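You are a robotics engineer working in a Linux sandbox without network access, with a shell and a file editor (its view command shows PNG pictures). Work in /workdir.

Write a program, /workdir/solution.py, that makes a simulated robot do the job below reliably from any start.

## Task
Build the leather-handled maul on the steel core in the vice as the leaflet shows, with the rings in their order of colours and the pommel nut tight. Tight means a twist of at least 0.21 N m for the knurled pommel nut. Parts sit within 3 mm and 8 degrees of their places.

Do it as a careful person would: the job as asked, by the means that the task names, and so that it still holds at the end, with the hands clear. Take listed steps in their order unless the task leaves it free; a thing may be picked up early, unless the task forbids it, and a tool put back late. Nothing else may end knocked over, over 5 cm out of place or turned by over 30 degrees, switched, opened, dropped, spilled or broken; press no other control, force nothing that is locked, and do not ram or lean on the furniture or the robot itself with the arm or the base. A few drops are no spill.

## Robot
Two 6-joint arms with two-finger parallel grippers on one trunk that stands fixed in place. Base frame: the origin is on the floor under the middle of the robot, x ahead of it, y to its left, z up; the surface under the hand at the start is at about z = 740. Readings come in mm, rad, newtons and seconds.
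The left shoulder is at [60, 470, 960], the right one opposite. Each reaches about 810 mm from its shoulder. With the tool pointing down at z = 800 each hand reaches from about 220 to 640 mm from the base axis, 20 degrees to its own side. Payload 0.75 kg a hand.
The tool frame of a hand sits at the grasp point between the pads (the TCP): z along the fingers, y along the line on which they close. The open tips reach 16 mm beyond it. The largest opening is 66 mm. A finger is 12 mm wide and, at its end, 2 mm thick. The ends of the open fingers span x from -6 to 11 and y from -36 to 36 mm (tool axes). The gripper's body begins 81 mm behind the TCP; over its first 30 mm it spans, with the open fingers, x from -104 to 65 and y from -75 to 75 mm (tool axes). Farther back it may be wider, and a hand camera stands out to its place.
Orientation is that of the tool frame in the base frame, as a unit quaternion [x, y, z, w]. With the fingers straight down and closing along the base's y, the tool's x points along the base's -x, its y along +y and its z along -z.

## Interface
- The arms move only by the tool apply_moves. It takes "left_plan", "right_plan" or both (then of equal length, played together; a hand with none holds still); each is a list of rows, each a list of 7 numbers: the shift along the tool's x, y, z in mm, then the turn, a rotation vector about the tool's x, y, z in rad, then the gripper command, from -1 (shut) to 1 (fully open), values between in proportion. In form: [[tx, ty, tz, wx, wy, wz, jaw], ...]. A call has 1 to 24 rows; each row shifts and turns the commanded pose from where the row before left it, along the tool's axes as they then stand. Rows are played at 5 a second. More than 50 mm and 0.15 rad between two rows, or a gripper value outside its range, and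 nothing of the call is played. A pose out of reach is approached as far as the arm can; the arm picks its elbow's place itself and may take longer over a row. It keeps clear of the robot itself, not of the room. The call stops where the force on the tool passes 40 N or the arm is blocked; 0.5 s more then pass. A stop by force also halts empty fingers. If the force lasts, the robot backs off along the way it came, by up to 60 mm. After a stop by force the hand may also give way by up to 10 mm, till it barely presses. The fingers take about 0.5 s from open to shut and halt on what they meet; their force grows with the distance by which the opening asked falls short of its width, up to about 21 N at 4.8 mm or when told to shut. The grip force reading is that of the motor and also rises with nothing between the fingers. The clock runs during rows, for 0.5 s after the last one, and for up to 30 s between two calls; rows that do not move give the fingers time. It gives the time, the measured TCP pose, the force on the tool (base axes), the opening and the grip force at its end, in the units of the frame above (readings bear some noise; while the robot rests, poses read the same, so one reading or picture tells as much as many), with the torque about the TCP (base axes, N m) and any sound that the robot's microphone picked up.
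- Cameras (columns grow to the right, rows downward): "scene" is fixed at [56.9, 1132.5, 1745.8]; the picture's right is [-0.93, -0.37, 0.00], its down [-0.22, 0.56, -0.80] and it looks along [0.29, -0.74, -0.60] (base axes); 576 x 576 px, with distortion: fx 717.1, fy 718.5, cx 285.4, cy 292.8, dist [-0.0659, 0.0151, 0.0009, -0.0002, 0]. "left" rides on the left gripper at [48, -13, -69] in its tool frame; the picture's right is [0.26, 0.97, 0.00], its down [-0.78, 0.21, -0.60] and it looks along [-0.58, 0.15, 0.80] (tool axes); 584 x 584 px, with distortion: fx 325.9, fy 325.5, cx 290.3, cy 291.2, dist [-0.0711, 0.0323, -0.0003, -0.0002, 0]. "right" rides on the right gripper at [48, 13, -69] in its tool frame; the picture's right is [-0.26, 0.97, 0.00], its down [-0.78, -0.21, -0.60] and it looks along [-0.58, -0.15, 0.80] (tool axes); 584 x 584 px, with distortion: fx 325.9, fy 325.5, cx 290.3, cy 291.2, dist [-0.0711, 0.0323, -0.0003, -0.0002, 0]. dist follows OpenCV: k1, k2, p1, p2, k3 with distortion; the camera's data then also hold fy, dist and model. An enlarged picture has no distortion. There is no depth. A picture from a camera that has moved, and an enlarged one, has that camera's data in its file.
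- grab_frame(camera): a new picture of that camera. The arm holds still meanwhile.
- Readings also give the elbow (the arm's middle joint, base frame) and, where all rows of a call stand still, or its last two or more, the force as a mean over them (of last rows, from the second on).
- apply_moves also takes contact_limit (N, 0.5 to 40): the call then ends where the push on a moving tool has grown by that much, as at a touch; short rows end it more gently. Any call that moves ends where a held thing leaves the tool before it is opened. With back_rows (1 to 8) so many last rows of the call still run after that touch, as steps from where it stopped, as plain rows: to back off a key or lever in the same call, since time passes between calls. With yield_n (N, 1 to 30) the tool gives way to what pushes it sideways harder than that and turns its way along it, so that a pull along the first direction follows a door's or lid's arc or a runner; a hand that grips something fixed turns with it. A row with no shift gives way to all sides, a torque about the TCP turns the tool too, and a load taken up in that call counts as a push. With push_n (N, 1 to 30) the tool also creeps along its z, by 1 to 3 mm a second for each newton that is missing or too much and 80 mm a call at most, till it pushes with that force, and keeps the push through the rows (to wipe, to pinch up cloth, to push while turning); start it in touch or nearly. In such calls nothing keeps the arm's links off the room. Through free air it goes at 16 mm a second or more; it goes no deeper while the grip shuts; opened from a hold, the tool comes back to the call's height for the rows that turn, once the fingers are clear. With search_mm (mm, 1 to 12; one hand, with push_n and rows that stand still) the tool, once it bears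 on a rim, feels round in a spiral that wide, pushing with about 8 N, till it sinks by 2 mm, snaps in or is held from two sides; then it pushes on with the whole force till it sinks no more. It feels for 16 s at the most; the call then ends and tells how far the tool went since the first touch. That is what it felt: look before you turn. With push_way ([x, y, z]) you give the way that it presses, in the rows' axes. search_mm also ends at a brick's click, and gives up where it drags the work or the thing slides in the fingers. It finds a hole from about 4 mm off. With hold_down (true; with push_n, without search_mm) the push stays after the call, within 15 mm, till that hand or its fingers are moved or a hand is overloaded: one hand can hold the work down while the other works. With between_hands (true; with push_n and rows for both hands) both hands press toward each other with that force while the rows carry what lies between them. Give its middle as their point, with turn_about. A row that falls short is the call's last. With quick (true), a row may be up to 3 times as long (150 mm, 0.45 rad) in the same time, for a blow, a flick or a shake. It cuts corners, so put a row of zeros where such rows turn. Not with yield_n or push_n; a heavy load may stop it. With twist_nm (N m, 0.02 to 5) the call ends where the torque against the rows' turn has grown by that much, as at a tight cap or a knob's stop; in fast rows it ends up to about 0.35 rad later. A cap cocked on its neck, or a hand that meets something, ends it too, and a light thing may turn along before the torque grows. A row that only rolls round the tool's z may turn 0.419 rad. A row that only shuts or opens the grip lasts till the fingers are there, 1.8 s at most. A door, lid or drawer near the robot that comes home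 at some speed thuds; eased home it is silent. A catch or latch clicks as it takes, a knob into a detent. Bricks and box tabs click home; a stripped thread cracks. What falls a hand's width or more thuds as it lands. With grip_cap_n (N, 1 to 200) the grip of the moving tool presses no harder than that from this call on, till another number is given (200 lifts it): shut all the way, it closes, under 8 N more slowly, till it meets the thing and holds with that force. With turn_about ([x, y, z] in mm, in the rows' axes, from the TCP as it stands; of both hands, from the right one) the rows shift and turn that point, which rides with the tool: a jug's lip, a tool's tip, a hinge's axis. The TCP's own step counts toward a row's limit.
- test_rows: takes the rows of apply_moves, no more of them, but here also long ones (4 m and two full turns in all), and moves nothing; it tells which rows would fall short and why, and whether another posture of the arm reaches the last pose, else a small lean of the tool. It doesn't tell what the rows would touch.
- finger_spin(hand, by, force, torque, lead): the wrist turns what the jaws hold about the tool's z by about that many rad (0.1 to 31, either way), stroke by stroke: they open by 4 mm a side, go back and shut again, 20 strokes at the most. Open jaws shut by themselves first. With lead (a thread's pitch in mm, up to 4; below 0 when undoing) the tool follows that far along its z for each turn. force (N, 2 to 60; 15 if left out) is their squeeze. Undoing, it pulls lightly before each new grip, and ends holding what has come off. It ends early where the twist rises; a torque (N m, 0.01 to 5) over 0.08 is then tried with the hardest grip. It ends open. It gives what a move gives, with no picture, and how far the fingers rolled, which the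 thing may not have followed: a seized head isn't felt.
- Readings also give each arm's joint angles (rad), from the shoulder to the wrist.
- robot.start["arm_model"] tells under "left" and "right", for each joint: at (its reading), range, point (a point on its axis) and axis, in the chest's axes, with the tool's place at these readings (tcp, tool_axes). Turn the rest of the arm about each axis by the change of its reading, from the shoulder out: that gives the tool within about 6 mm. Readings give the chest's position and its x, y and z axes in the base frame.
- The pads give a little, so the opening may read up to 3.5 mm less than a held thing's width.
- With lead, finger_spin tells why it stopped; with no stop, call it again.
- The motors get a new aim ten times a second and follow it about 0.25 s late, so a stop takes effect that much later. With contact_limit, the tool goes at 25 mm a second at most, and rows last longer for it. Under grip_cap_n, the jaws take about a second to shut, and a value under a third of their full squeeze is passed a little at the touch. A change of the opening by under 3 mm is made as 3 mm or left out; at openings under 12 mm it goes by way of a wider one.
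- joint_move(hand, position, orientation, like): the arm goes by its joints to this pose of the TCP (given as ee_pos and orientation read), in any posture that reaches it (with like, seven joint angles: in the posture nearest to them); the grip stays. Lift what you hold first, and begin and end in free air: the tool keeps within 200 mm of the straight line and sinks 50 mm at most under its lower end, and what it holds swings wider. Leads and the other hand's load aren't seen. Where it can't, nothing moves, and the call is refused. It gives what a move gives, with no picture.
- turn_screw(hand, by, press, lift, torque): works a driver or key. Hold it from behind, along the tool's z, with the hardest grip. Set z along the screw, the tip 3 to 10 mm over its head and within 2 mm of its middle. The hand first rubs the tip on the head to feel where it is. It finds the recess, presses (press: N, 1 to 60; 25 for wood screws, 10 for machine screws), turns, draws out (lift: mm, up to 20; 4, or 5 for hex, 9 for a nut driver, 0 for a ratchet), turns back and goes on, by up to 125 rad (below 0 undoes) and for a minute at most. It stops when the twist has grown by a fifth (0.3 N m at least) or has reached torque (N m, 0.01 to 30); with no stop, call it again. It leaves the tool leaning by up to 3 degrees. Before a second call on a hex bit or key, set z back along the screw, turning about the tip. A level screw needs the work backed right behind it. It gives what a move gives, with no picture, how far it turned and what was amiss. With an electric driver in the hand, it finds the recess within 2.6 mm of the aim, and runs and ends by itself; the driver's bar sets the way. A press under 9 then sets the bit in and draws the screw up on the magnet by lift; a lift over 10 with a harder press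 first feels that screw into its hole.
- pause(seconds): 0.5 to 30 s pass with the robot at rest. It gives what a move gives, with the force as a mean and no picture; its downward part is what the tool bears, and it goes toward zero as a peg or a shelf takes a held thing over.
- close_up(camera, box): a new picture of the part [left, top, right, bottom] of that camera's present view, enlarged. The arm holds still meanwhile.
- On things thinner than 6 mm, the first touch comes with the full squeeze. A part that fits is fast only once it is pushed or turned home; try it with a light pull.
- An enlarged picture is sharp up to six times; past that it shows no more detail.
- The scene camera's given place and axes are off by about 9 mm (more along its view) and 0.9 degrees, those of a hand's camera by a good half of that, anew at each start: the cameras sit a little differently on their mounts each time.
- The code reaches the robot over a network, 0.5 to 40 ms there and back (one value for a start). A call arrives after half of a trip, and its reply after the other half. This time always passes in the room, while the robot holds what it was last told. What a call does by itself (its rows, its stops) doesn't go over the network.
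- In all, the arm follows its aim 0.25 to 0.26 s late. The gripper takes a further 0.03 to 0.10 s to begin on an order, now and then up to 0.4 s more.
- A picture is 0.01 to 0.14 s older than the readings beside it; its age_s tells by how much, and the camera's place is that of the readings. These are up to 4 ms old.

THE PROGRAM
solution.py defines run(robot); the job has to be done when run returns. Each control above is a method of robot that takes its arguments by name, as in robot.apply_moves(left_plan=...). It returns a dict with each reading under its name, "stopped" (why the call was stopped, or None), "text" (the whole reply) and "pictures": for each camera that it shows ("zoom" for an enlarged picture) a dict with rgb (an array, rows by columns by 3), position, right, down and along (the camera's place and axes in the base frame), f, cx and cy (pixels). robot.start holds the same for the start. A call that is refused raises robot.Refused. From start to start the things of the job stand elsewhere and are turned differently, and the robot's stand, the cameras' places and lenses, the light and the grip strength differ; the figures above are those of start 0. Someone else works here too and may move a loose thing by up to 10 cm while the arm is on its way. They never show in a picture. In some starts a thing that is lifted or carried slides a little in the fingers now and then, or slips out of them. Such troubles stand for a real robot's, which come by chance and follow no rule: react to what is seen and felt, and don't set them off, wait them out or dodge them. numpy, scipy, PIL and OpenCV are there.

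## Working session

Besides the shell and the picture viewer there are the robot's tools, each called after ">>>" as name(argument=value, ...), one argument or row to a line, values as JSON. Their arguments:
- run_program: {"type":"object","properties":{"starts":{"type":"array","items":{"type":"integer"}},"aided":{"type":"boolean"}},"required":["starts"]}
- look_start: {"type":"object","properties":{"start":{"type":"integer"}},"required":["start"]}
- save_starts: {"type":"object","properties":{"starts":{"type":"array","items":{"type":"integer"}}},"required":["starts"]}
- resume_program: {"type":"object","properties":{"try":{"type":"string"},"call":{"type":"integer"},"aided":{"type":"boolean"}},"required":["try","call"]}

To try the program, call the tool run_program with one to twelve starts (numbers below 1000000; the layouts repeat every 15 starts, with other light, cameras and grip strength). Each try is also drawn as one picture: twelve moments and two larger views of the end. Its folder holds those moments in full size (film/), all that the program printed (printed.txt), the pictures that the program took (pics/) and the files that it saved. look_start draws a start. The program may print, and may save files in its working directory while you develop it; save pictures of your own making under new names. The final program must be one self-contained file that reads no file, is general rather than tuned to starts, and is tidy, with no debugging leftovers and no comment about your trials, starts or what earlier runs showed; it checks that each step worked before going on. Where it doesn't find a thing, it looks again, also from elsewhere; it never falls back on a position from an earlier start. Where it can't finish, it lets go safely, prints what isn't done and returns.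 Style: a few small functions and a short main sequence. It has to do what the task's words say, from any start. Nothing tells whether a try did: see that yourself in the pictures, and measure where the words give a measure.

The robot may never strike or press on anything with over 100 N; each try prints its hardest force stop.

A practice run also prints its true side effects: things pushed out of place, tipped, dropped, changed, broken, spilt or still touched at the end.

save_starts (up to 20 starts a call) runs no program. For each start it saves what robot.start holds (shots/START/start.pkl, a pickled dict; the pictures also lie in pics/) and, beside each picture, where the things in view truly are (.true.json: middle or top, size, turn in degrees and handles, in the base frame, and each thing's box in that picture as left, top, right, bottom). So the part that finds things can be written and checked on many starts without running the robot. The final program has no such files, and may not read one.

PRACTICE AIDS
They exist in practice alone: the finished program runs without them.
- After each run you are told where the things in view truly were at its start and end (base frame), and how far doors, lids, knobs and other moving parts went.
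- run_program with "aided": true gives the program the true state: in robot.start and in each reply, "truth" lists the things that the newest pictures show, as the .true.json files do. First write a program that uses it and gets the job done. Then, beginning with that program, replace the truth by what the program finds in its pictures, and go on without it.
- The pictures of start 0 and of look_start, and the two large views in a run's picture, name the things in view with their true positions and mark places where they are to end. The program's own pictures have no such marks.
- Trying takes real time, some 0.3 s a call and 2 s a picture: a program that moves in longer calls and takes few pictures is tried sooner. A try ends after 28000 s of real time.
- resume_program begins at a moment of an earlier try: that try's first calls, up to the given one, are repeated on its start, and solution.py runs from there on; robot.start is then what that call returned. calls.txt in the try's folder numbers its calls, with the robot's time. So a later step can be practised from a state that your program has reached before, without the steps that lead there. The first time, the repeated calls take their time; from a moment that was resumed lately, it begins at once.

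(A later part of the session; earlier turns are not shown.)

View /workdir/v/m.png

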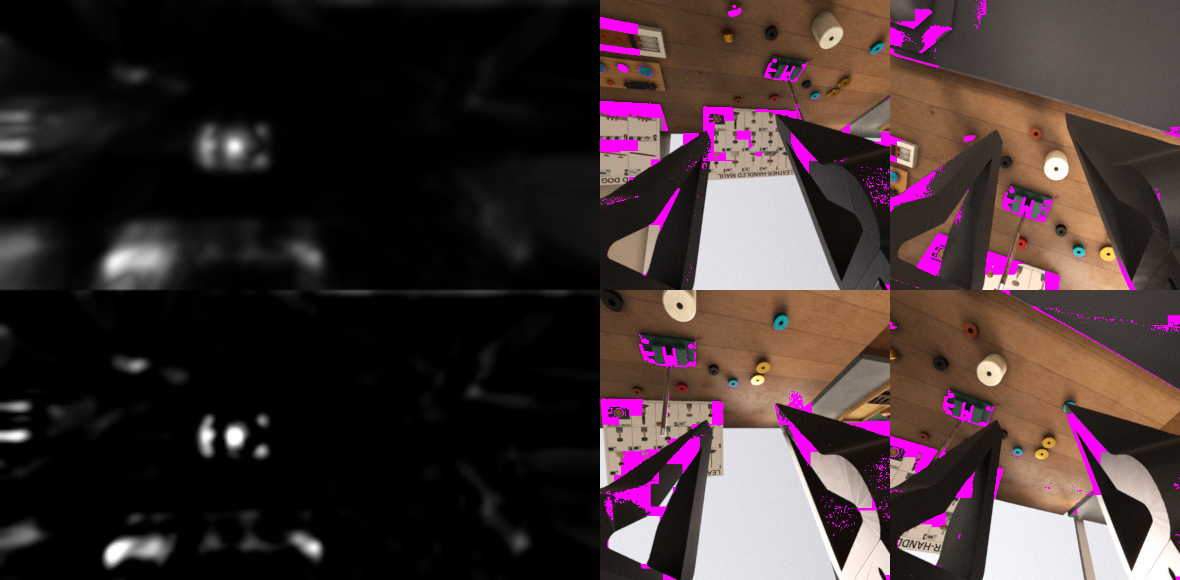

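```bash
cd /workdir && ls && wc -l src/*.py && cat build.sh && cat src/a_head.py src/b_view.py
```

```text
base.py
brief.py
build.sh
calls.py
chk.py
colstat.py
cores.pkl
cores.py
design.py
dev
devlib.py
exp1.py
exp2.py
exp3.py
holes.py
kfit.py
kin0.py
lag.py
mont.py
nutend.py
old
pics
runs
shots
show.py
solution.py
src
start0
tany.py
tany2.py
tba.py
tcal.py
tcore.py
tdet.py
tfit.py
thand.py
tmiss.py
todd.py
tplan.py
tplay.py
tsee.py
tset.py
tvote.py
v
vis.py
   95 src/a_head.py
  147 src/b_view.py
   57 src/b_wfit.py
  168 src/c_arm.py
  124 src/d_survey.py
   81 src/d_wfind.py
  153 src/e_plan.py
  385 src/f_job.py
 1210 total
#!/bin/bash
# usage: build.sh [experiment file]   (no argument: final program, "rec": final program recorded)
cd /workdir
if [ -z "$1" ]; then cat src/*.py > solution.py
elif [ "$1" = rec ]; then cat src/*.py dev/rec.py > solution.py
else cat src/*.py "$@" dev/rec.py > solution.py; fi
python -c "import ast;ast.parse(open('solution.py').read())"
"""Builds the leather-handled maul on the steel core in the vice. Lengths in mm, angles in rad."""
from collections import Counter, namedtuple
from copy import copy
from itertools import product, takewhile

import cv2
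import numpy as np
from scipy.ndimage import gaussian_filter, map_coordinates
from scipy.optimize import least_squares
from scipy.spatial.transform import Rotation

BENCH = 740.0
UP = np.array([0.0, 0.0, 1.0])
BORE, PITCH = 5.4, 1.5
CORE_RADIUS, CORE_TOP, THREAD_LENGTH, COLLAR_TOP = 5.0, BENCH + 249, 14.0, BENCH + 34


class Shape:
    """A round part: its colour class, the height at which it is held, and its rims as (radius, height)."""

    def __init__(self, colour, hold, *rims):
        self.colour, self.hold, self.rims = colour, hold, rims
        self.radius, self.wall = max(rims)
        self.top, self.height = rims[-1]
        self.opening = min(2 * self.radius + 12, 66)
        self.reversible = rims[0][0] == self.top


SHAPES = {
    "washer": Shape("brass", 5.0, (23, 0), (24, 1), (24, 8), (23, 9)),
    "head": Shape("pale", 48.0, (25, 0), (27, 2), (27, 68), (25, 70)),
    "ferrule": Shape("brass", 4.5, (22, 0.3), (22, 7), (14, 16)),
    "brown ring": Shape("brown", 6.5, (14.5, 0.3), (14.5, 13.9)),
    "black ring": Shape("black", 6.5, (16, 0.3), (16, 13.9)),
    "teal ring": Shape("teal", 6.5, (17, 0.3), (17, 13.9)),
    "red ring": Shape("red", 6.5, (17.5, 0.3), (17.5, 13.9)),
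    "butt ring": Shape("pale", 5.0, (16.7, 0), (18, 1.3), (18, 8.7), (16.7, 10)),
    "nut": Shape("brass", 10.0, (14, 0), (15, 1), (15, 16.5), (11, 20.5), (5, 22.6)),
}
LEAFLET = ["washer", "head", "ferrule", "brown ring", "black ring", "teal ring", "red ring",
           "teal ring", "black ring", "brown ring", "butt ring", "nut"]


class Trouble(Exception):
    """A step that did not work."""


def expect(condition, trouble):
    if not condition:
        raise Trouble(trouble)


# ---------------------------------------------------------------- geometry

def turn(vector):
    return Rotation.from_rotvec(vector).as_matrix()


def unit(vector):
    return vector / np.linalg.norm(vector, axis=-1, keepdims=True)


def frame(axes=np.eye(3), origin=0.0):
    pose = np.zeros(max(np.shape(axes)[:-2], np.shape(origin)[:-1]) + (4, 4))
    pose[..., :3, :3], pose[..., :3, 3], pose[..., 3, 3] = axes, origin, 1
    return pose


def upright(foot):
    return frame(origin=foot)


def wrap(angle):
    return (angle + np.pi) % (2 * np.pi) - np.pi


def nudge(turn_and_shift):
    return frame(turn(turn_and_shift[:3]), turn_and_shift[3:])


def moved(pose, shift):
    return frame(pose[:3, :3], pose[:3, 3] + shift)


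def apply(pose, points):
    """A point or a list of points, given in a frame or in each of a stack of frames, as seen from outside."""
    placed = np.atleast_2d(points) @ pose[..., :3, :3].swapaxes(-1, -2) + pose[..., None, :3, 3]
    return placed if np.ndim(points) == 2 else placed[..., 0, :]


def circle(radius, height, count=24, start=0.0, end=2 * np.pi):
    angle = start + (np.arange(count) + 0.5) / count * (end - start)
    return np.c_[radius * np.cos(angle), radius * np.sin(angle), np.full(count, float(height))]


# ---------------------------------------------------------------- pictures

class View:
    """A picture with its lens, the arm that took it and the camera's place (origin, axes)."""

    def __init__(self, picture, arm, joints):
        self.rgb = np.asarray(picture["rgb"], np.uint8)
        self.focal = np.array([picture["f"], picture.get("fy", picture["f"])])
        self.centre = np.array([picture["cx"], picture["cy"]])
        self.dist = np.array(picture.get("dist", np.zeros(5)), float)
        self.arm, self.joints = arm, joints
        self.locate()

    def locate(self):
        pose = self.arm.camera(self.joints)
        self.axes, self.origin = pose[:3, :3], pose[:3, 3]

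    def pixels(self, points):
        local = (points - self.origin) @ self.axes
        flat = np.clip(local[..., :2] / np.maximum(local[..., 2:], 1.0), -3, 3)
        x, y, (k1, k2, p1, p2, _) = flat[..., :1], flat[..., 1:], self.dist
        r2 = x * x + y * y
        bent = flat * (1 + k1 * r2 + k2 * r2 * r2 + 2 * (p1 * y + p2 * x)) + r2 * [p2, p1]
        return bent * self.focal + self.centre

    def flat(self, pixels):
        """Pixels as slopes of their rays in the camera's axes."""
        lens = np.array([[self.focal[0], 0, self.centre[0]], [0, self.focal[1], self.centre[1]], [0, 0, 1]])
        return cv2.undistortPoints(np.asarray(pixels, float).reshape(-1, 1, 2), lens, self.dist).reshape(-1, 2)

    def on_plane(self, flat, height):
        rays = np.c_[flat, np.ones(len(flat))] @ self.axes.T
        return self.origin + rays * (height - self.origin[2]) / np.minimum(rays[:, 2:], -1e-3)

    def scale(self, point):
        """Pixels to a millimetre at this point."""
        return self.focal[0] / max((point - self.origin) @ self.axes[:, 2], 30.0)

    def sample(self, image, points):
        """The image's values at points in space, or at pixels."""
        at = np.moveaxis(self.pixels(points) if points.shape[-1] == 3 else points, -1, 0)[::-1]
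        layers = [map_coordinates(layer, at, np.float32, 1, cval=np.nan) for layer in np.atleast_3d(image).transpose(2, 0, 1)]
        return np.stack(layers, -1) if image.ndim == 3 else layers[0]

    def contrast(self, inner, outer):
        """How unlike the picture is at two sets of points, with strong edges toned down."""
        return np.sqrt(np.linalg.norm(np.nan_to_num(self.sample(self.rgb, outer) - self.sample(self.rgb, inner)), axis=-1))

    def colours(self):
        """One mask for each colour class, judged against the wood of the bench."""
        red, green, blue = np.log(cv2.GaussianBlur(np.float32(self.rgb), (0, 0), 0.8) + 4).transpose(2, 0, 1)
        tint = np.dstack([red - green, blue - green, green])
        wood = (abs(tint[..., 0] - 0.33) < 0.22) & (abs(tint[..., 1] + 0.38) < 0.25)
        usual = np.median(tint[wood], axis=0) if wood.any() else np.array([0.31, -0.35, 4.4])
        wood &= (abs(tint - usual)[..., :2] < 0.15).all(2)
        weight = cv2.blur(wood.astype(np.float32), (151, 151))[..., None]
        local = (cv2.blur(tint * wood[..., None], (151, 151)) + 0.03 * usual) / (weight + 0.03)
        red, blue, light = (tint - local).transpose(2, 0, 1)
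        grey = (red < -0.1) & (red > -0.5) & (blue > 0.05)
        masks = {"brass": (red + blue < -0.28) & (blue < 0.05), "pale": grey & (light > -0.35),
                 "black": (red > -0.5) & (red < 0.05) & (blue > 0.1) & (light < -0.35),
                 "brown": (red > 0.18) & (red - blue > 0.33) & (blue < 0.02), "red": (red > 0.45) & (blue >= 0.02),
                 "teal": (red < -0.7) & (blue > 0.2), "green": (red < -0.5) & (blue > 0) & (light < 0.1)}
        masks["any"] = np.any(list(masks.values()), axis=0)
        masks["light"] = np.log(self.rgb.max(2) + 6.0)
        return {name: mask.astype(np.float32) for name, mask in masks.items()}


def facing(view, places, points):
    """The points round each place, with their x pointing away from the camera."""
    away = unit((places - view.origin) * [1, 1, 0])[:, None]
    return places[:, None] + points[:, :1] * away + points[:, 1:2] * np.cross(UP, away) + points[:, 2:] * UP


def likeness(view, masks, kind, places):
    """How much it looks as if that part stood at each of the places: 0 to 1."""
    shape = SHAPES[kind]

    def seen(image, points, unseen=0.0):
        return np.nan_to_num(view.sample(image, facing(view, places, points)), nan=unseen)

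    face = circle((BORE + shape.top) / 2, shape.height)
    edge = circle(shape.radius - 1.5, shape.wall)
    around = np.r_[circle(shape.radius + 2, shape.wall, 10, -1.9, 1.9), circle(shape.radius + 2, 0, 10, 1.3, 5.0),
                   circle(shape.top + 3, shape.height, 4, -0.7, 0.7)]
    mask = masks[shape.colour]
    score = seen(mask, np.r_[face, edge]).mean(1) * (1 - seen(mask + masks["any"], around, 1).mean(1) / 2)
    if kind == "nut":
        return score * seen(mask, circle(3, shape.height, 6)).mean(1) ** 0.3
    bright = masks["light"]
    rim = np.percentile(seen(bright, circle(BORE + 2, shape.height, 12)), 20, axis=1)
    hole = np.percentile(seen(bright, circle(BORE - 2, shape.height, 8), 9), 80, axis=1)
    return score * np.clip((rim - hole) / 0.35, 0, 1)


def best_near(score, start, reach, levels=3, count=7):
    """The best point of ever finer grids round the start; an axis without reach stays as it is."""
    reach = np.array(reach, float)
    for _ in range(levels):
        grid = np.stack(np.meshgrid(*[np.linspace(-r, r, count if r else 1) for r in reach]), -1).reshape(-1, len(reach))
        scores = score(start + grid)
        start, reach = start + grid[scores.argmax()], reach * 2 / (count - 1)
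    return start, scores.max()


def centre_on_hole(view, top):
    """The middle of the dark hole near that point of a part's top."""
    rim = np.clip(1.0 / view.scale(top), 0.4, 2.0)

    def darkness(tops):
        inside, outside = (view.sample(view.rgb, tops[:, None] + circle(BORE + side, 0, 32)).max(2) for side in (-rim, rim))
        step = np.nan_to_num(outside - inside)
        return (np.sign(step) * np.sqrt(abs(step))).mean(1)

    return best_near(darkness, top, [4, 4, 0], 4)[0]


Sighting = namedtuple("Sighting", "view kind score flat")


def find_parts(view, kinds=SHAPES):
    """The parts that stand on the bench in this picture, each with the ray to the middle of its top."""
    masks, found = view.colours(), []
    size = view.scale(view.origin * [1, 1, 0] + BENCH * UP + 150 * view.axes[:, 2] * [1, 1, 0])
    step, width = max(2, int(1.5 * size)), max(5, int(12 * size))
    for kind in kinds:
        shape = SHAPES[kind]
        rows, columns = np.nonzero(cv2.blur(masks[shape.colour], (width, width))[::step, ::step] > 0.2)
        if not len(rows):
            continue
        places = view.on_plane(view.flat(np.c_[columns, rows] * step), BENCH + shape.height) - shape.height * UP
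        places = places[(abs(places[:, 0] - 460) < 330) & (abs(places[:, 1]) < 620)
                        & (unit(view.origin - places)[:, 2] > 0.45)]
        places = places[np.nan_to_num(view.sample(masks[shape.colour], facing(
            view, places, circle(shape.radius + 9, shape.height / 2, 8)))).mean(1) < 0.6]
        scores = likeness(view, masks, kind, places)
        while len(scores) and scores.max() > 0.4:
            best = places[scores.argmax()]
            found.append((scores.max(), kind, best + shape.height * UP))
            scores[np.linalg.norm(places - best, axis=1) < 25] = 0
    kept = []
    for score, kind, top in sorted(found, key=lambda entry: -entry[0] + 0.3 * (entry[1] == "nut")):
        if all(np.linalg.norm(view.pixels(top) - view.pixels(other)) > 20 * view.scale(top) for _, _, other in kept):
            kept.append((score, kind, top if kind == "nut" else centre_on_hole(view, top)))
    return [Sighting(view, kind, score, view.flat(view.pixels(top))[0]) for score, kind, top in kept]
```

```bash
cd /workdir && cat src/b_wfit.py src/c_arm.py
```

```text
def body(shape, count=36):
    """Points on the rims of a part, in its own frame."""
    return np.concatenate([circle(radius, height, count) for radius, height in shape.rims])


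def resting(shape, axes):
    """The frame of a part turned that way that rests on a level plane, from the point of the plane under its middle."""
    lowest = (body(shape) @ axes[..., 2, :, None]).min(-2)
    return frame(axes, np.concatenate([-axes[..., :2, 2] * shape.height / 2, -lowest], -1))


def outline(view, shape, poses, blur):
    """Pixels just inside and just outside the part's outline, for each of its poses."""
    ways, rays = circle(1, 0, 120)[:, :2], circle(1, 0, 60)[:, :2]
    rims = view.pixels(apply(poses, body(shape)))
    middles = rims.mean(1, keepdims=True)
    extent = ((rims - middles) @ ways.T).max(1)
    edge = middles + rays * (extent[:, None] / np.maximum(rays @ ways.T, 1e-3)).min(2)[..., None]
    side = max(1.2, blur * view.scale(poses[0, :3, 3])) * rays
    return edge - side, edge + side


def outline_score(view, shape, poses, blur):
    """How well the part's outline and the hole that faces the camera lie on edges of the picture, for each pose."""
    from_top = apply(np.linalg.inv(poses), view.origin)[:, 2] > shape.height / 2
    faces = poses @ upright(np.outer(from_top, shape.height * UP))
    hole = view.contrast(*(apply(faces, circle(BORE + way * max(blur, 0.5), 0)) for way in (-1, 1))).mean(1)
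    return view.contrast(*outline(view, shape, poses, blur)).mean(1) + 0.3 * hole * (shape.top > BORE)


def fit_outline(views, shape, pose, reach, shares=(0.6, 0.4, 0.15)):
    """The pose near this one that fits the pictures best. Reach: shifts along its axes and turns about x and y."""
    def changed(changes):
        axes, middle = turn(changes[:, 3:] @ np.eye(2, 3) * 0.03), shape.hold * UP
        return pose @ frame(axes, middle - axes @ middle + changes[:, :3])

    def score(changes, blur):
        fit = np.mean([outline_score(view, shape, changed(changes), blur) for view in views], axis=0)
        return fit - 0.12 * np.log1p(changes ** 2).sum(1)

    dice, fits = np.random.default_rng(0), []
    for share in shares:
        changes = dice.normal(size=(240, 5)) * reach * share
        for blur in 2 * share * 0.7 ** np.arange(9):
            kept = changes[score(changes, blur).argsort()[-24:]]
            changes = np.r_[kept, kept[-6:].mean(0) + dice.normal(size=(140, 24)) @ (kept - kept.mean(0)) / 4.5]
        fits.append(kept[-1])
    return changed(np.array(fits))[score(np.array(fits), 0.25).argmax()]


def distinctness(views, shape, pose):
    """How many times better the outline fits in this pose than some way beside it."""
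    poses = np.array([pose] + [moved(pose, shift) for shift in circle(9, 0, 12)])
    scores = np.mean([outline_score(view, shape, poses, 0.25) for view in views], axis=0)
    return scores[0] / max(np.median(scores[1:]), 1.0)


# ---------------------------------------------------------------- arms

UPPER_ARM, FOREARM, HAND = 305.9, 300.0, 200.0
LOWEST = np.array([-3.0, -1.5, 0.15, -2.9, 0.1, -2.9])
HIGHEST = np.array([3.0, 1.40, 2.8, 2.9, 2.17, 2.9])
# How far the readings may be off: six joints, the arm's foot (turn, shift) and its camera (turn, shift).
DOUBT = np.repeat([0.03, 0.06, 0.01, 6.0, 0.01, 4.0], 3)
WIDEST = 66.0
PINCH = np.array([4.0, 0.0, 14.5])  # where the fingertips, which toe in, hold a thing


def limb(roll, pitch, length):
    axes = turn(np.multiply.outer(roll, UP)) @ turn(np.multiply.outer(pitch, [0, 1, 0]))
    return frame(axes, axes[..., 2] * length)


def chain(joints):
    """The frames of elbow, wrist and tool as seen from the shoulder."""
    swing, lean, bend, twist, pitch, roll = joints.T
    elbow = limb(swing, lean, UPPER_ARM)
    wrist = elbow @ limb(0, bend, FOREARM)
    return elbow, wrist, wrist @ limb(twist, pitch, HAND) @ limb(roll, 0, 0)


def solve(tool):
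    """The joints for a tool frame as seen from the shoulder; out of reach, the elbow is straight."""
    x, y, z = tool[:3, 3] - HAND * tool[:3, 2]
    bend = np.arccos(np.clip((x * x + y * y + z * z - UPPER_ARM ** 2 - FOREARM ** 2) / (2 * UPPER_ARM * FOREARM), -1, 1))
    swing = np.arctan2(y, x)
    lean = np.arctan2(np.hypot(x, y), z) - np.arctan2(FOREARM * np.sin(bend), UPPER_ARM + FOREARM * np.cos(bend))
    rest = limb(swing, lean + bend, 0)[:3, :3].T @ tool[:3, :3]
    return np.array([swing, lean, bend, np.arctan2(rest[1, 2], rest[0, 2]), np.arccos(np.clip(rest[2, 2], -1, 1)),
                     np.arctan2(rest[2, 1], -rest[2, 0])])


def lead(joints, way):
    """How far the command must lie beyond these readings, for the sag and for friction that way."""
    out = np.hypot(*chain(joints)[1][:2, 3])
    return (np.array([0, -3.5 - 0.03 * out, -10, 0, -2, 0]) + way * np.array([4.5, 3 + 0.017 * out, 6, 0, 0, 0])) / 1000


def rows_through(postures):
    """The shifts and turns that take the tool from each posture to the next."""
    poses = chain(np.array(postures))[2]
    steps = np.linalg.inv(poses[:-1]) @ poses[1:]
    return np.c_[steps[:, :3, 3], Rotation.from_matrix(steps[:, :3, :3]).as_rotvec()]


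def camera_axes(picture):
    return Rotation.from_matrix(np.c_[picture["right"], picture["down"], picture["along"]]).as_matrix()


def heading(tool):
    """Where the fingers point, as seen from above."""
    return np.arctan2(-tool[0, 1], tool[1, 1])


class Arm:
    """One arm: where its readings say it is, where it truly is, and how to get it somewhere else."""

    def __init__(self, robot, side):
        self.robot, self.side, self.reply = robot, side, robot.start
        self.sign = 1 if side == "left" else -1
        self.shoulder = np.add(robot.start["chest position"], robot.start["arm_model"][side]["point"][1]).round()
        self.errors, self.way, self.jaw = np.zeros(len(DOUBT)), np.zeros(6), 1.0
        self.ahead = lead(self.joints(), self.way)
        self.mount = frame(self.read_pose()[:3, :3].T @ camera_axes(robot.start["pictures"][side]),
                           [48, -13 * self.sign, -69])

    def read(self, name):
        return np.array(self.reply[f"{self.side}_{name}"], float)

    def read_pose(self):
        return frame(Rotation.from_quat(self.read("orientation")).as_matrix(), self.read("ee_pos") - self.shoulder)

    def joints(self):
        return solve(self.read_pose())

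    def frames(self, joints):
        """The true frames of elbow, wrist and tool at these joint readings."""
        foot = moved(nudge(self.errors[6:12]), self.shoulder)
        return [foot @ link for link in chain(joints + self.errors[:6])]

    def tool(self, joints=None):
        return self.frames(self.joints() if joints is None else joints)[2]

    def camera(self, joints):
        return self.tool(joints) @ self.mount @ nudge(self.errors[12:])

    def joints_for(self, tool):
        """The joint readings that truly put the tool there, or None where it is out of reach."""
        joints = solve(np.linalg.inv(moved(nudge(self.errors[6:12]), self.shoulder)) @ tool)
        readings = joints - self.errors[:6]
        return readings if joints[2] > 0.1 and (readings > LOWEST).all() and (readings < HIGHEST).all() else None

    def look(self, box=None):
        """A picture from the hand's camera, or an enlarged part of it."""
        picture = (self.robot.grab_frame(camera=self.side)["pictures"][self.side] if box is None else
                   self.robot.close_up(camera=self.side, box=[int(edge) for edge in box])["pictures"]["zoom"])
        joints = solve(frame(camera_axes(picture) @ self.mount[:3, :3].T, self.read_pose()[:3, 3]))
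        return View(picture, self, joints)

    def close_look(self, point, radius):
        """An enlarged picture of all within that distance of the point."""
        whole = View(self.robot.start["pictures"][self.side], self, self.joints())
        half = min(radius * whole.scale(point), len(whole.rgb) / 2)
        middle = np.clip(whole.pixels(point), half, len(whole.rgb) - half)
        return self.look(np.r_[middle - half, middle + half])

    def send(self, rows, **options):
        """Plays rows of shifts and turns. False where the robot stopped on the way."""
        for first in range(0, len(rows), 24):
            plan = [[*map(float, row), self.jaw] for row in rows[first:first + 24]]
            self.reply = self.robot.apply_moves(**{self.side + "_plan": plan}, **options)
            if self.reply["stopped"]:
                self.way, self.ahead = np.zeros((2, 6))
                return False
        return True

    def move(self, postures, step=35.0, **options):
        """Goes through these joint readings, leading each joint by its sag and friction."""
        before = self.joints()
        commands = [before + self.ahead]
        for posture in postures:
            expect(posture is not None, f"the {self.side} hand cannot reach there")
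            self.way = np.where(abs(posture - before) > 0.002, np.sign(posture - before), self.way)
            self.ahead = lead(posture, self.way)
            goal = posture + self.ahead
            shift, angle = 8 * np.linalg.norm(rows_through(np.linspace(commands[-1], goal, 9)).reshape(8, 2, 3), axis=2).max(0)
            count = int(max(shift / step, angle / 0.125, abs(goal - commands[-1]).max() / 0.18)) + 1
            commands += list(np.linspace(commands[-1], goal, count + 1)[1:])
            before = posture
        return self.send(rows_through(commands + commands[-1:] * 3), **options)

    def glide(self, tool, step=20.0):
        """Goes to that pose along a straight line."""
        postures = straight(self, [frame(tool[:3, :3], self.tool()[:3, 3]), tool], 15)
        expect(postures, f"the {self.side} hand cannot reach there")
        return self.move(postures[1:], step)

    def settle(self, tool, tolerance=1.2):
        """Shifts the hand till the fingertips are within the tolerance of their place in that pose."""
        for _ in range(6):
            miss = apply(tool, PINCH) - apply(self.tool(), PINCH)
            posture = self.joints_for(moved(self.tool(), 0.9 * miss))
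            if posture is None or np.linalg.norm(miss) < tolerance:
                return
            self.move([posture])

    def feel_down(self, width):
        """Presses gently straight down and feels round in a spiral that wide, till the load sinks no more."""
        self.send(np.zeros((3, 6)), push_n=5, search_mm=width, push_way=(-self.tool()[2, :3]).tolist())

    def twist(self, point, angle, **options):
        """Turns the tool clockwise about the upright through the point, sinking as the thread does."""
        tool = moved(self.tool(), -point)
        postures = [self.joints_for(frame(turn(-share * UP), point - share * PITCH / (2 * np.pi) * UP) @ tool)
                    for share in np.linspace(0, angle, int(angle / 0.11) + 2)[1:]]
        return self.move(list(takewhile(lambda posture: posture is not None, postures)), **options)

    def grip(self, opening):
        self.jaw = float(np.clip(2 * opening / WIDEST - 1, -1, 1))
        self.send(np.zeros((3, 6)))

    def holds(self, shape):
        return self.jaw == -1 and -4.5 < self.read("finger_gap") - 2 * shape.radius < 2
```

```bash
cd /workdir && cat src/d_survey.py src/d_wfind.py
```

```text
# ---------------------------------------------------------------- survey

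# Postures of the left arm (mirrored for the right), high over the bench and unlike each other.
PARK = np.array([0.0, -0.5, 1.7, 0.0, 1.6, 0.0])
SURVEY = np.array([[-0.5, -0.6, 1.8, 0.0, 1.45, 0.0], [-1.0, 0.5, 1.0, -0.25, 2.05, -0.55],
                   [-1.35, 0.3, 1.2, 0.4, 1.3, -0.9], [-1.2, 0.7, 0.55, 0.0, 1.9, -0.5],
                   [-0.85, 0.8, 0.6, 0.65, 1.5, 2.0], [-0.45, 0.6, 0.6, 0.4, 2.05, 1.45],
                   [-0.2, 0.8, 0.55, -0.7, 2.0, -1.35], [0.0, 0.5, 1.1, -0.65, 1.3, -1.85],
                   [-0.25, 0.55, 0.95, -0.5, 1.45, 1.15], [0.55, -0.4, 1.75, -0.7, 1.85, 1.6]])


class Part:
    """A part with its frame, the sightings that frame rests on, and how it sits in the hand that holds it."""

    def __init__(self, kind, pose, sightings=()):
        self.kind, self.shape, self.pose, self.sightings = kind, SHAPES[kind], pose, list(sightings)
        self.arm = self.grasp = None

    @property
    def foot(self):
        return self.pose[:3, 3]

    def stands(self):
        return self.pose[2, 2] > 0.98

    def in_hand(self):
        """The frame of the part while it is held."""
        return self.arm.tool() @ self.grasp


def foot_of(sighting):
    height = SHAPES[sighting.kind].height
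    return sighting.view.on_plane(sighting.flat[None], BENCH + height)[0] - height * UP


def gather(sightings, kind, gate):
    """The places where most pictures agree on a part of that kind, as many as the leaflet has."""
    pool, parts = [sighting for sighting in sightings if sighting.kind == kind], []
    while pool and len(parts) < LEAFLET.count(kind):
        feet = np.array([foot_of(sighting) for sighting in pool])
        near = np.linalg.norm(feet[:, None] - feet, axis=2) < gate
        group = near[(near @ [sighting.score - 0.3 for sighting in pool]).argmax()]
        parts.append(Part(kind, upright(np.median(feet[group], axis=0)), [s for s, inside in zip(pool, group) if inside]))
        pool = [s for s, foot in zip(pool, feet) if np.linalg.norm(foot - parts[-1].foot) > max(gate, 25)]
    return parts


def adjust(arms, parts, slack):
    """Fits the errors of both arms and the parts' places to all sightings; slack is in pixels."""
    pairs = [(number, sighting) for number, part in enumerate(parts) for sighting in part.sightings]
    numbers = np.array([number for number, _ in pairs])
    owners = np.array([arms.index(sighting.view.arm) for _, sighting in pairs])
    joints = np.array([sighting.view.joints for _, sighting in pairs])
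    flats = np.array([sighting.flat for _, sighting in pairs])
    weights = np.array([[60 if sighting.kind == "nut" else 326] for _, sighting in pairs])
    heights = [BENCH + part.shape.height for part in parts]

    def misses(values):
        cameras = np.zeros((len(pairs), 4, 4))
        for index, (arm, errors) in enumerate(zip(arms, values[:36].reshape(2, -1))):
            arm.errors = errors * DOUBT
            cameras[owners == index] = arm.camera(joints[owners == index])
        tops = np.c_[values[36:].reshape(-1, 2), heights][numbers]
        local = np.einsum("nij,ni->nj", cameras[:, :3, :3], tops - cameras[:, :3, 3])
        return np.r_[((local[:, :2] / local[:, 2:] - flats) * weights).ravel() / slack, values[:36] / 2]

    start = np.concatenate([arm.errors / DOUBT for arm in arms] + [part.foot[:2] for part in parts])
    values = least_squares(misses, start, loss="cauchy", x_scale="jac", max_nfev=25, ftol=1e-5).x
    left_over = misses(values)[:-36] * slack
    for part, place in zip(parts, values[36:].reshape(-1, 2)):
        part.pose = upright(np.r_[place, BENCH])
    return np.linalg.norm(left_over.reshape(-1, 2), axis=1)


def calibrate(arms, views):
    """Finds the parts and the arms' errors together, beginning with the parts that are one of a kind."""
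    sightings = [sighting for view in views for sighting in find_parts(view)]
    for gate, slack, most in ((150, 20, 1), (60, 5, 1), (30, 2, 2), (12, 0.6, 2)):
        parts = [part for kind in SHAPES if LEAFLET.count(kind) <= most for part in gather(sightings, kind, gate)]
        misses = adjust(arms, parts, slack)
        for view in views:
            view.locate()
    return parts, misses


def tip_outline(side):
    """The outline of the core's threaded tip (x away from the camera), that far outside its true edge."""
    walls = [[0, way * (CORE_RADIUS + side), -depth] for way in (-1, 1) for depth in np.linspace(2, THREAD_LENGTH - 1, 10)]
    return np.r_[walls, circle(CORE_RADIUS - 0.6 + side, side / 2 - 0.3, 10, -1.2, 1.2),
                 circle(CORE_RADIUS + side / 2, -THREAD_LENGTH - side, 6, 2.2, 4.1)]


def core_score(views, outline, blur):
    def score(tips):
        sides = [max(0.8 / view.scale(tips[0]), blur) for view in views]
        return np.mean([view.contrast(facing(view, tips, outline(-side)), facing(view, tips, outline(side))).mean(1)
                        for view, side in zip(views, sides)], axis=0)
    return score


def find_core(views):
    """The middle of the core's top: over the green vice, where the edges of shaft and tip fit all pictures."""
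    def shaft(side):
        return np.array([[0, way * (CORE_RADIUS + side), -depth] for way in (-1, 1) for depth in range(4, 190, 8)])

    grid = np.stack(np.meshgrid(np.arange(250, 700, 4.0), np.arange(-400, 400, 4.0), BENCH + 20), -1)[:, :, 0]
    green = cv2.blur(np.nan_to_num([view.sample(view.colours()["green"], grid) for view in views]).mean(0), (21, 33))
    if green.max() < 0.08:
        raise Trouble("the vice is not in sight")
    tip = np.r_[grid[np.unravel_index(green.argmax(), green.shape)][:2], CORE_TOP]
    tip = best_near(core_score(views, shaft, 1.0), tip, [24, 24, 0], 1, 25)[0]
    return best_near(core_score(views, tip_outline, 0.3), tip, [2.5, 2.5, 4], 3)[0]


def survey(arms, postures):
    views = []
    for arm in arms:
        for posture in postures:
            arm.move([posture * [arm.sign, 1, 1, arm.sign, 1, arm.sign]])
            views.append(arm.look())
        arm.move([PARK])
    return views


# ---------------------------------------------------------------- finding a part that has gone astray

MARK = 120


def marked(view, shape, known):
    """The picture with a fourth layer that marks the part's colour, except on wider things and on the known parts."""
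    mask, width = view.colours()[shape.colour], int(2.2 * shape.radius * view.focal[0] / (view.origin[2] - BENCH))
    mask *= 1 - cv2.dilate(cv2.erode(mask, np.ones((width, width))), np.ones((width + 12, width + 12)))
    for part in known:
        rims = view.pixels(apply(part.pose, body(part.shape) * [1.1, 1.1, 1]))
        cv2.fillConvexPoly(mask, cv2.convexHull(np.int32(rims.round())), 0)
    view = copy(view)
    view.rgb = np.dstack([view.rgb, np.uint8(MARK * mask)])
    return view


def share_marked(views, points):
    """In what share of the pictures each point is marked."""
    seen = np.array([view.sample(view.rgb[..., 3], points) for view in views]) / MARK
    return np.nansum(seen, axis=0) / (np.isfinite(seen).sum(0) + 0.1 * len(views))


def marked_spots(views, shape, tip):
    """The likeliest places of a marked thing of the part's size, away from the core and the other kit."""
    grid = np.stack(np.meshgrid(np.arange(180, 760, 5.0), np.arange(-600, 600, 5.0), BENCH + np.arange(4, 60, 6.0)), -1)
    size, places = shape.radius / 10, grid[:, :, 0] - 4 * UP
    votes = gaussian_filter(share_marked(views, grid) ** 2, [size, size, 1]).max(2)
    votes -= gaussian_filter(votes, 3 * size)
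    x, y, _ = (places - tip).transpose(2, 0, 1)
    votes[(y < -358) & (x > -75) | (places[..., 0] > LEAFLET_FRONT - 10) | (np.hypot(x, y) < 20)] = 0
    spots = []
    while votes.max() > 0.02 and len(spots) < 4:
        spots.append(places[np.unravel_index(votes.argmax(), votes.shape)])
        votes[np.linalg.norm(places - spots[-1], axis=-1) < 2 * shape.radius] = 0
    return spots


def ways_to_lie(shape, spot):
    """The poses of a part that lies or leans on the bench at that spot, or lies on something there."""
    leans = [(lean, lift) for lean in range(0, 91 if shape.reversible else 181, 30) for lift in (0, 12, 24, 36)
             if not lift or lean % 90 == 0]
    return np.array([moved(resting(shape, turn(np.radians(lean) * way)), spot + lift * UP)
                     for lean, lift in leans for way in circle(1, 0, 16 if lean % 180 else 1)])


def fit_any(views, shape, poses):
    """The best fit from any of these poses, each of which may be some way off. Level poses are favoured."""
    def level(poses):
        return abs(poses[..., 2, 2]) > 0.999

    def score(poses, blur):
        return sum(outline_score(view, shape, poses, blur) for view in views) * (1 + 0.1 * level(poses))

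    for blur, kept in ((shape.radius / 5, 40), (shape.radius / 8, 12), (1.0, 3)):
        tries = upright(np.r_[circle(0, 0, 1), circle(blur, 0, 6), circle(2 * blur, 0, 12)][:, None]) @ poses
        scores = score(tries.reshape(-1, 4, 4), blur).reshape(len(tries), -1)
        poses = tries[scores.argmax(0), np.arange(len(poses))][scores.max(0).argsort()[-kept:]]
    poses = np.array([fit_outline(views, shape, pose, [3, 3, 3] + [8 * ~level(pose)] * 2, [0.5]) for pose in poses])
    return poses[score(poses, 0.25).argmax()]


def find_anyhow(views, shape, known, tip, seat):
    """The pose of a part that lies in any way on the bench or sits on the core; None where it is not seen."""
    views, inside = [marked(view, shape, known) for view in views], 0.7 * body(shape, 8) + 0.15 * shape.height * UP
    on_core = [np.array([seat]), upright(tip - np.outer([4, THREAD_LENGTH], UP))]
    best, most = None, 1.7
    for poses in [ways_to_lie(shape, spot) for spot in marked_spots(views, shape, tip)] + on_core:
        near = apply(poses[0], inside)
        worth = np.array([share_marked([view], near).mean() * view.scale(near[0]) ** 0.5 for view in views])
        chosen = [views[index] for index in (-worth).argsort()[:np.clip(sum(worth > 0.6 * worth.max()), 4, 7)]]
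        pose = fit_any(chosen, shape, poses)
        there = distinctness(chosen, shape, pose)
        dev("try", pose[:3, 3], np.degrees(np.arccos(pose[2, 2])), there, 10 * share_marked(views, apply(pose, inside)).mean())
        if there > most and share_marked(views, apply(pose, inside)).mean() > 0.2:
            best, most = pose, there
    if best is not None and best[2, 2] > 0.98:
        return upright(np.r_[best[:2, 3], BENCH if best[2, 3] < BENCH + 4 else best[2, 3]])
    return best
```

```bash
cd /workdir && cat src/e_plan.py
```

```text
# ---------------------------------------------------------------- planning

CRUISE = CORE_TOP + 45  # the lowest point of hand and load travels this high
LEAFLET_FRONT, STAND_FRONT, STAND_TOP = 707.0, 190.0, BENCH + 92
# Boxes as (x, y, z) from and to. A finger's y counts from its inner face.
FINGER_BOXES = np.array([[-5, 0, 6, 11, 6, 16], [-13, 0, -12, 15, 14, 6], [-25, 0, -40, 21, 25, -12],
                         [-31, 0, -80, 28, 28, -40]], float)
BODY_BOXES = np.array([[-38, -76, -110, 30, 76, -79], [18, -26, -97, 65, 26, -70], [-102, -23, -125, -78, 23, -93],
                       [-112, -23, -135, -38, 23, -106], [-42, -32, -230, 25, 32, -110]], float)
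FOREARM_BOXES = np.array([[-32, -32, -330, 32, 32, 25]], float)
CORNERS = np.array([[x, y, z] for x in (0, 3) for y in (1, 4) for z in (2, 5)])


def obstacles(tip, parts):
    """Points on all that the arm must keep off: the core, the vice, the other kit and the parts."""
    foot = np.r_[tip[:2], BENCH]
    points = [foot + circle(CORE_RADIUS, height, 4) for height in np.linspace(40, tip[2] - BENCH, 14)]
    for x_from, x_to, y_from, y_to, height in ((-40, 40, -65, 65, 12), (-25, 25, -40, 40, 36), (-25, 25, -68, -62, 30),
                                               (-65, 145, -440, -362, 18)):
        xs, ys = (np.linspace(a, b, int((b - a) / 16) + 2) for a, b in ((x_from, x_to), (y_from, y_to)))
        points.append(foot + [[x, y, height] for x in xs for y in ys])
    for part in parts:
        heights = np.linspace(0, part.shape.height, 2 + int(part.shape.height / 25))
        points += [apply(part.pose, circle(part.shape.radius, height, 10)) for height in heights]
    return np.concatenate(points)


def clearance(arm, postures, opening, points, load=None):
    """The room that hand, forearm and load have in each posture: from the points, bench, leaflets and robot's stand."""
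    _, wrists, tools = arm.frames(np.array(postures))
    finger = FINGER_BOXES + np.tile([0, opening / 2, 0], 2)
    hand = np.r_[finger, finger[:, [0, 4, 2, 3, 1, 5]] * np.tile([1, -1, 1], 2), BODY_BOXES]
    solids = [(tools, hand), (wrists, FOREARM_BOXES)]
    if load is not None:
        radius, height = load.shape.radius, load.shape.height
        solids.append((tools @ load.grasp, np.array([[-radius, -radius, 0, radius, radius, height]])))
    lowest = apply(tools, hand[:, CORNERS].reshape(-1, 3))[..., 2].reshape(len(tools), -1, 8).min(2) - BENCH
    room = np.where(lowest.min(1) > -2.5, lowest[:, -len(BODY_BOXES):].min(1), lowest.min(1))
    for poses, boxes in solids:
        x, _, z = apply(poses, boxes[:, CORNERS].reshape(-1, 3)).T
        room = np.min([room, *(LEAFLET_FRONT + 0.4 * (z - BENCH) - x), *np.maximum(x - STAND_FRONT, z - STAND_TOP)], axis=0)
        local = apply(np.linalg.inv(poses), points)
        near = ((local > boxes[:, :3].min(0) - 30) & (local < boxes[:, 3:].max(0) + 30)).all(2)
        local = local[near][:, None]
        np.minimum.at(room, near.nonzero()[0], np.maximum(boxes[:, :3] - local, local - boxes[:, 3:]).max(2).min(1))
    return room


def grasp_at(height, tilt):
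    """The frame of an upright part as seen from the tool, with the fingertips at that height on it."""
    axes = turn([0, np.pi - tilt, 0])
    return np.linalg.inv(frame(axes, height * UP - axes @ PINCH))


def holding(pose, spin, grasp):
    """The tool pose in which a part held that way has this frame, turned so far about its axis."""
    return pose @ frame(turn(spin * UP)) @ np.linalg.inv(grasp)


def bearing(arm, point):
    return np.arctan2(*(point - arm.shoulder)[1::-1])


def straight(arm, poses, step=25.0):
    """Postures along straight lines through poses of like orientation; None where the arm cannot follow."""
    path = [poses[0]]
    for start, end in zip(poses, poses[1:]):
        path += list(np.linspace(start, end, int(np.linalg.norm(end - start) / step) + 2)[1:])
    postures = []
    for pose in path:
        postures.append(arm.joints_for(pose))
        if postures[-1] is None or abs(postures[-1] - postures[-2:][0]).max() > 0.8:
            return None
    return postures


def climb(arm, posture, height):
    """Postures that take the fingertips straight up to that height, drawn in toward the shoulder where need be."""
    tool, postures = arm.tool(posture), [posture]
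    inward, rise = unit((arm.shoulder - tool[:3, 3]) * [1, 1, 0]), max(0, height - apply(tool, PINCH)[2])
    for lift in np.linspace(0, rise, int(rise / 35) + 2)[1:]:
        above = (arm.joints_for(moved(tool, lift * UP + pull * inward)) for pull in range(0, 101, 10))
        postures.append(next((joints for joints in above if joints is not None and abs(joints - postures[-1]).max() < 0.8),
                             postures[-1] - [0, 0.07, 0, 0, 0, 0]))
    return postures[1:]


def route(arm, start, goal, opening, points, load=None):
    """The postures to pass for a short way with room to spare, and the least room on it."""
    hang = 0 if load is None else load.shape.hold + load.shape.radius / 2
    up, down = climb(arm, start, CRUISE + hang), climb(arm, goal, CRUISE + hang)[::-1]
    best = np.inf, [], 0
    for stops in ([], up, down, up + down, up + [PARK] + down, up[:3] + [PARK] + down):
        way = [start, *stops, goal]
        postures = np.concatenate([np.linspace(a, b, int(abs(a - b) @ [35, 35, 25, 10, 10, 5]) + 2)[1:]
                                   for a, b in zip(way, way[1:])])
        room = np.minimum(clearance(arm, postures, opening, points, load), apply(arm.tool(postures), PINCH)[:, 2] - BENCH - 15)
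        cost = np.sum(np.maximum(0, 24 - room) ** 3) + 5 * len(postures)
        if cost < best[0]:
            best = cost, way[1:], room.min()
        if room.min() > 22:
            break
    return best[1:]


Approach = namedtuple("Approach", "cost arm grasp goal hover")


def approach(arm, pose, grasp, lift, back, opening, points):
    """The best way round to hold a part in that pose, coming from a place so much higher and farther back."""
    goals = [holding(pose, spin, grasp) for spin in np.radians(range(0, 360, 10))]
    efforts = [abs(wrap(heading(goal) - bearing(arm, pose[:3, 3]))) + 3 * abs(goal[2, 1]) for goal in goals]
    best = None
    for effort, goal in sorted(zip(efforts, goals), key=lambda option: option[0]):
        if best and best.cost < effort:
            break
        hover = moved(goal, lift * UP - back * goal[:3, 2])
        postures = goal[2, 2] < -0.3 and abs(goal[2, 1]) < 0.55 and straight(arm, [goal, hover])
        if not postures or np.min(postures, 0)[4] < 0.25:
            continue
        room = clearance(arm, postures + climb(arm, postures[-1], CRUISE), opening, points).min()
        strain = np.maximum(0, np.r_[0.5 - np.min(postures, 0)[[2, 4]], np.max(postures, 0)[1] - 1.3])
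        cost = effort + max(0, 12 - room) ** 2 / 15 + 5 * strain.sum()
        if room > 1 and (not best or cost < best.cost):
            best = Approach(cost, arm, grasp, goal, hover)
    return best


def picks(arms, part, tilts, points):
    """The ways to take hold of a part with the fingers at these tilts to its axis."""
    shape, poses = part.shape, [part.pose]
    if shape.reversible and not part.stands():
        poses.append(part.pose @ frame(turn([0, np.pi, 0]), shape.height * UP))
    ways = (approach(arm, pose, grasp_at(shape.hold, tilt), 35, 45, shape.opening, points)
            for arm, pose, tilt in product(arms, poses, tilts))
    return [way for way in ways if way]


def cheapest(ways):
    return min(filter(None, ways), key=lambda way: way.cost, default=None)


def sweep(arm, foot, grasp):
    """The first heading and the angle of the widest clockwise stroke round that foot that the arm makes with ease."""
    def easy(spin):
        joints = arm.joints_for(holding(upright(foot), spin, grasp))
        return joints is not None and joints[2] > 0.45 and 0.45 < joints[4] < HIGHEST[4] - 0.1

    middle, offsets = bearing(arm, foot), np.radians(range(5, 56, 5))
    left, right = (max(takewhile(lambda offset: easy(middle + way * offset), offsets), default=0) for way in (1, -1))
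    return middle + left, left + right
```

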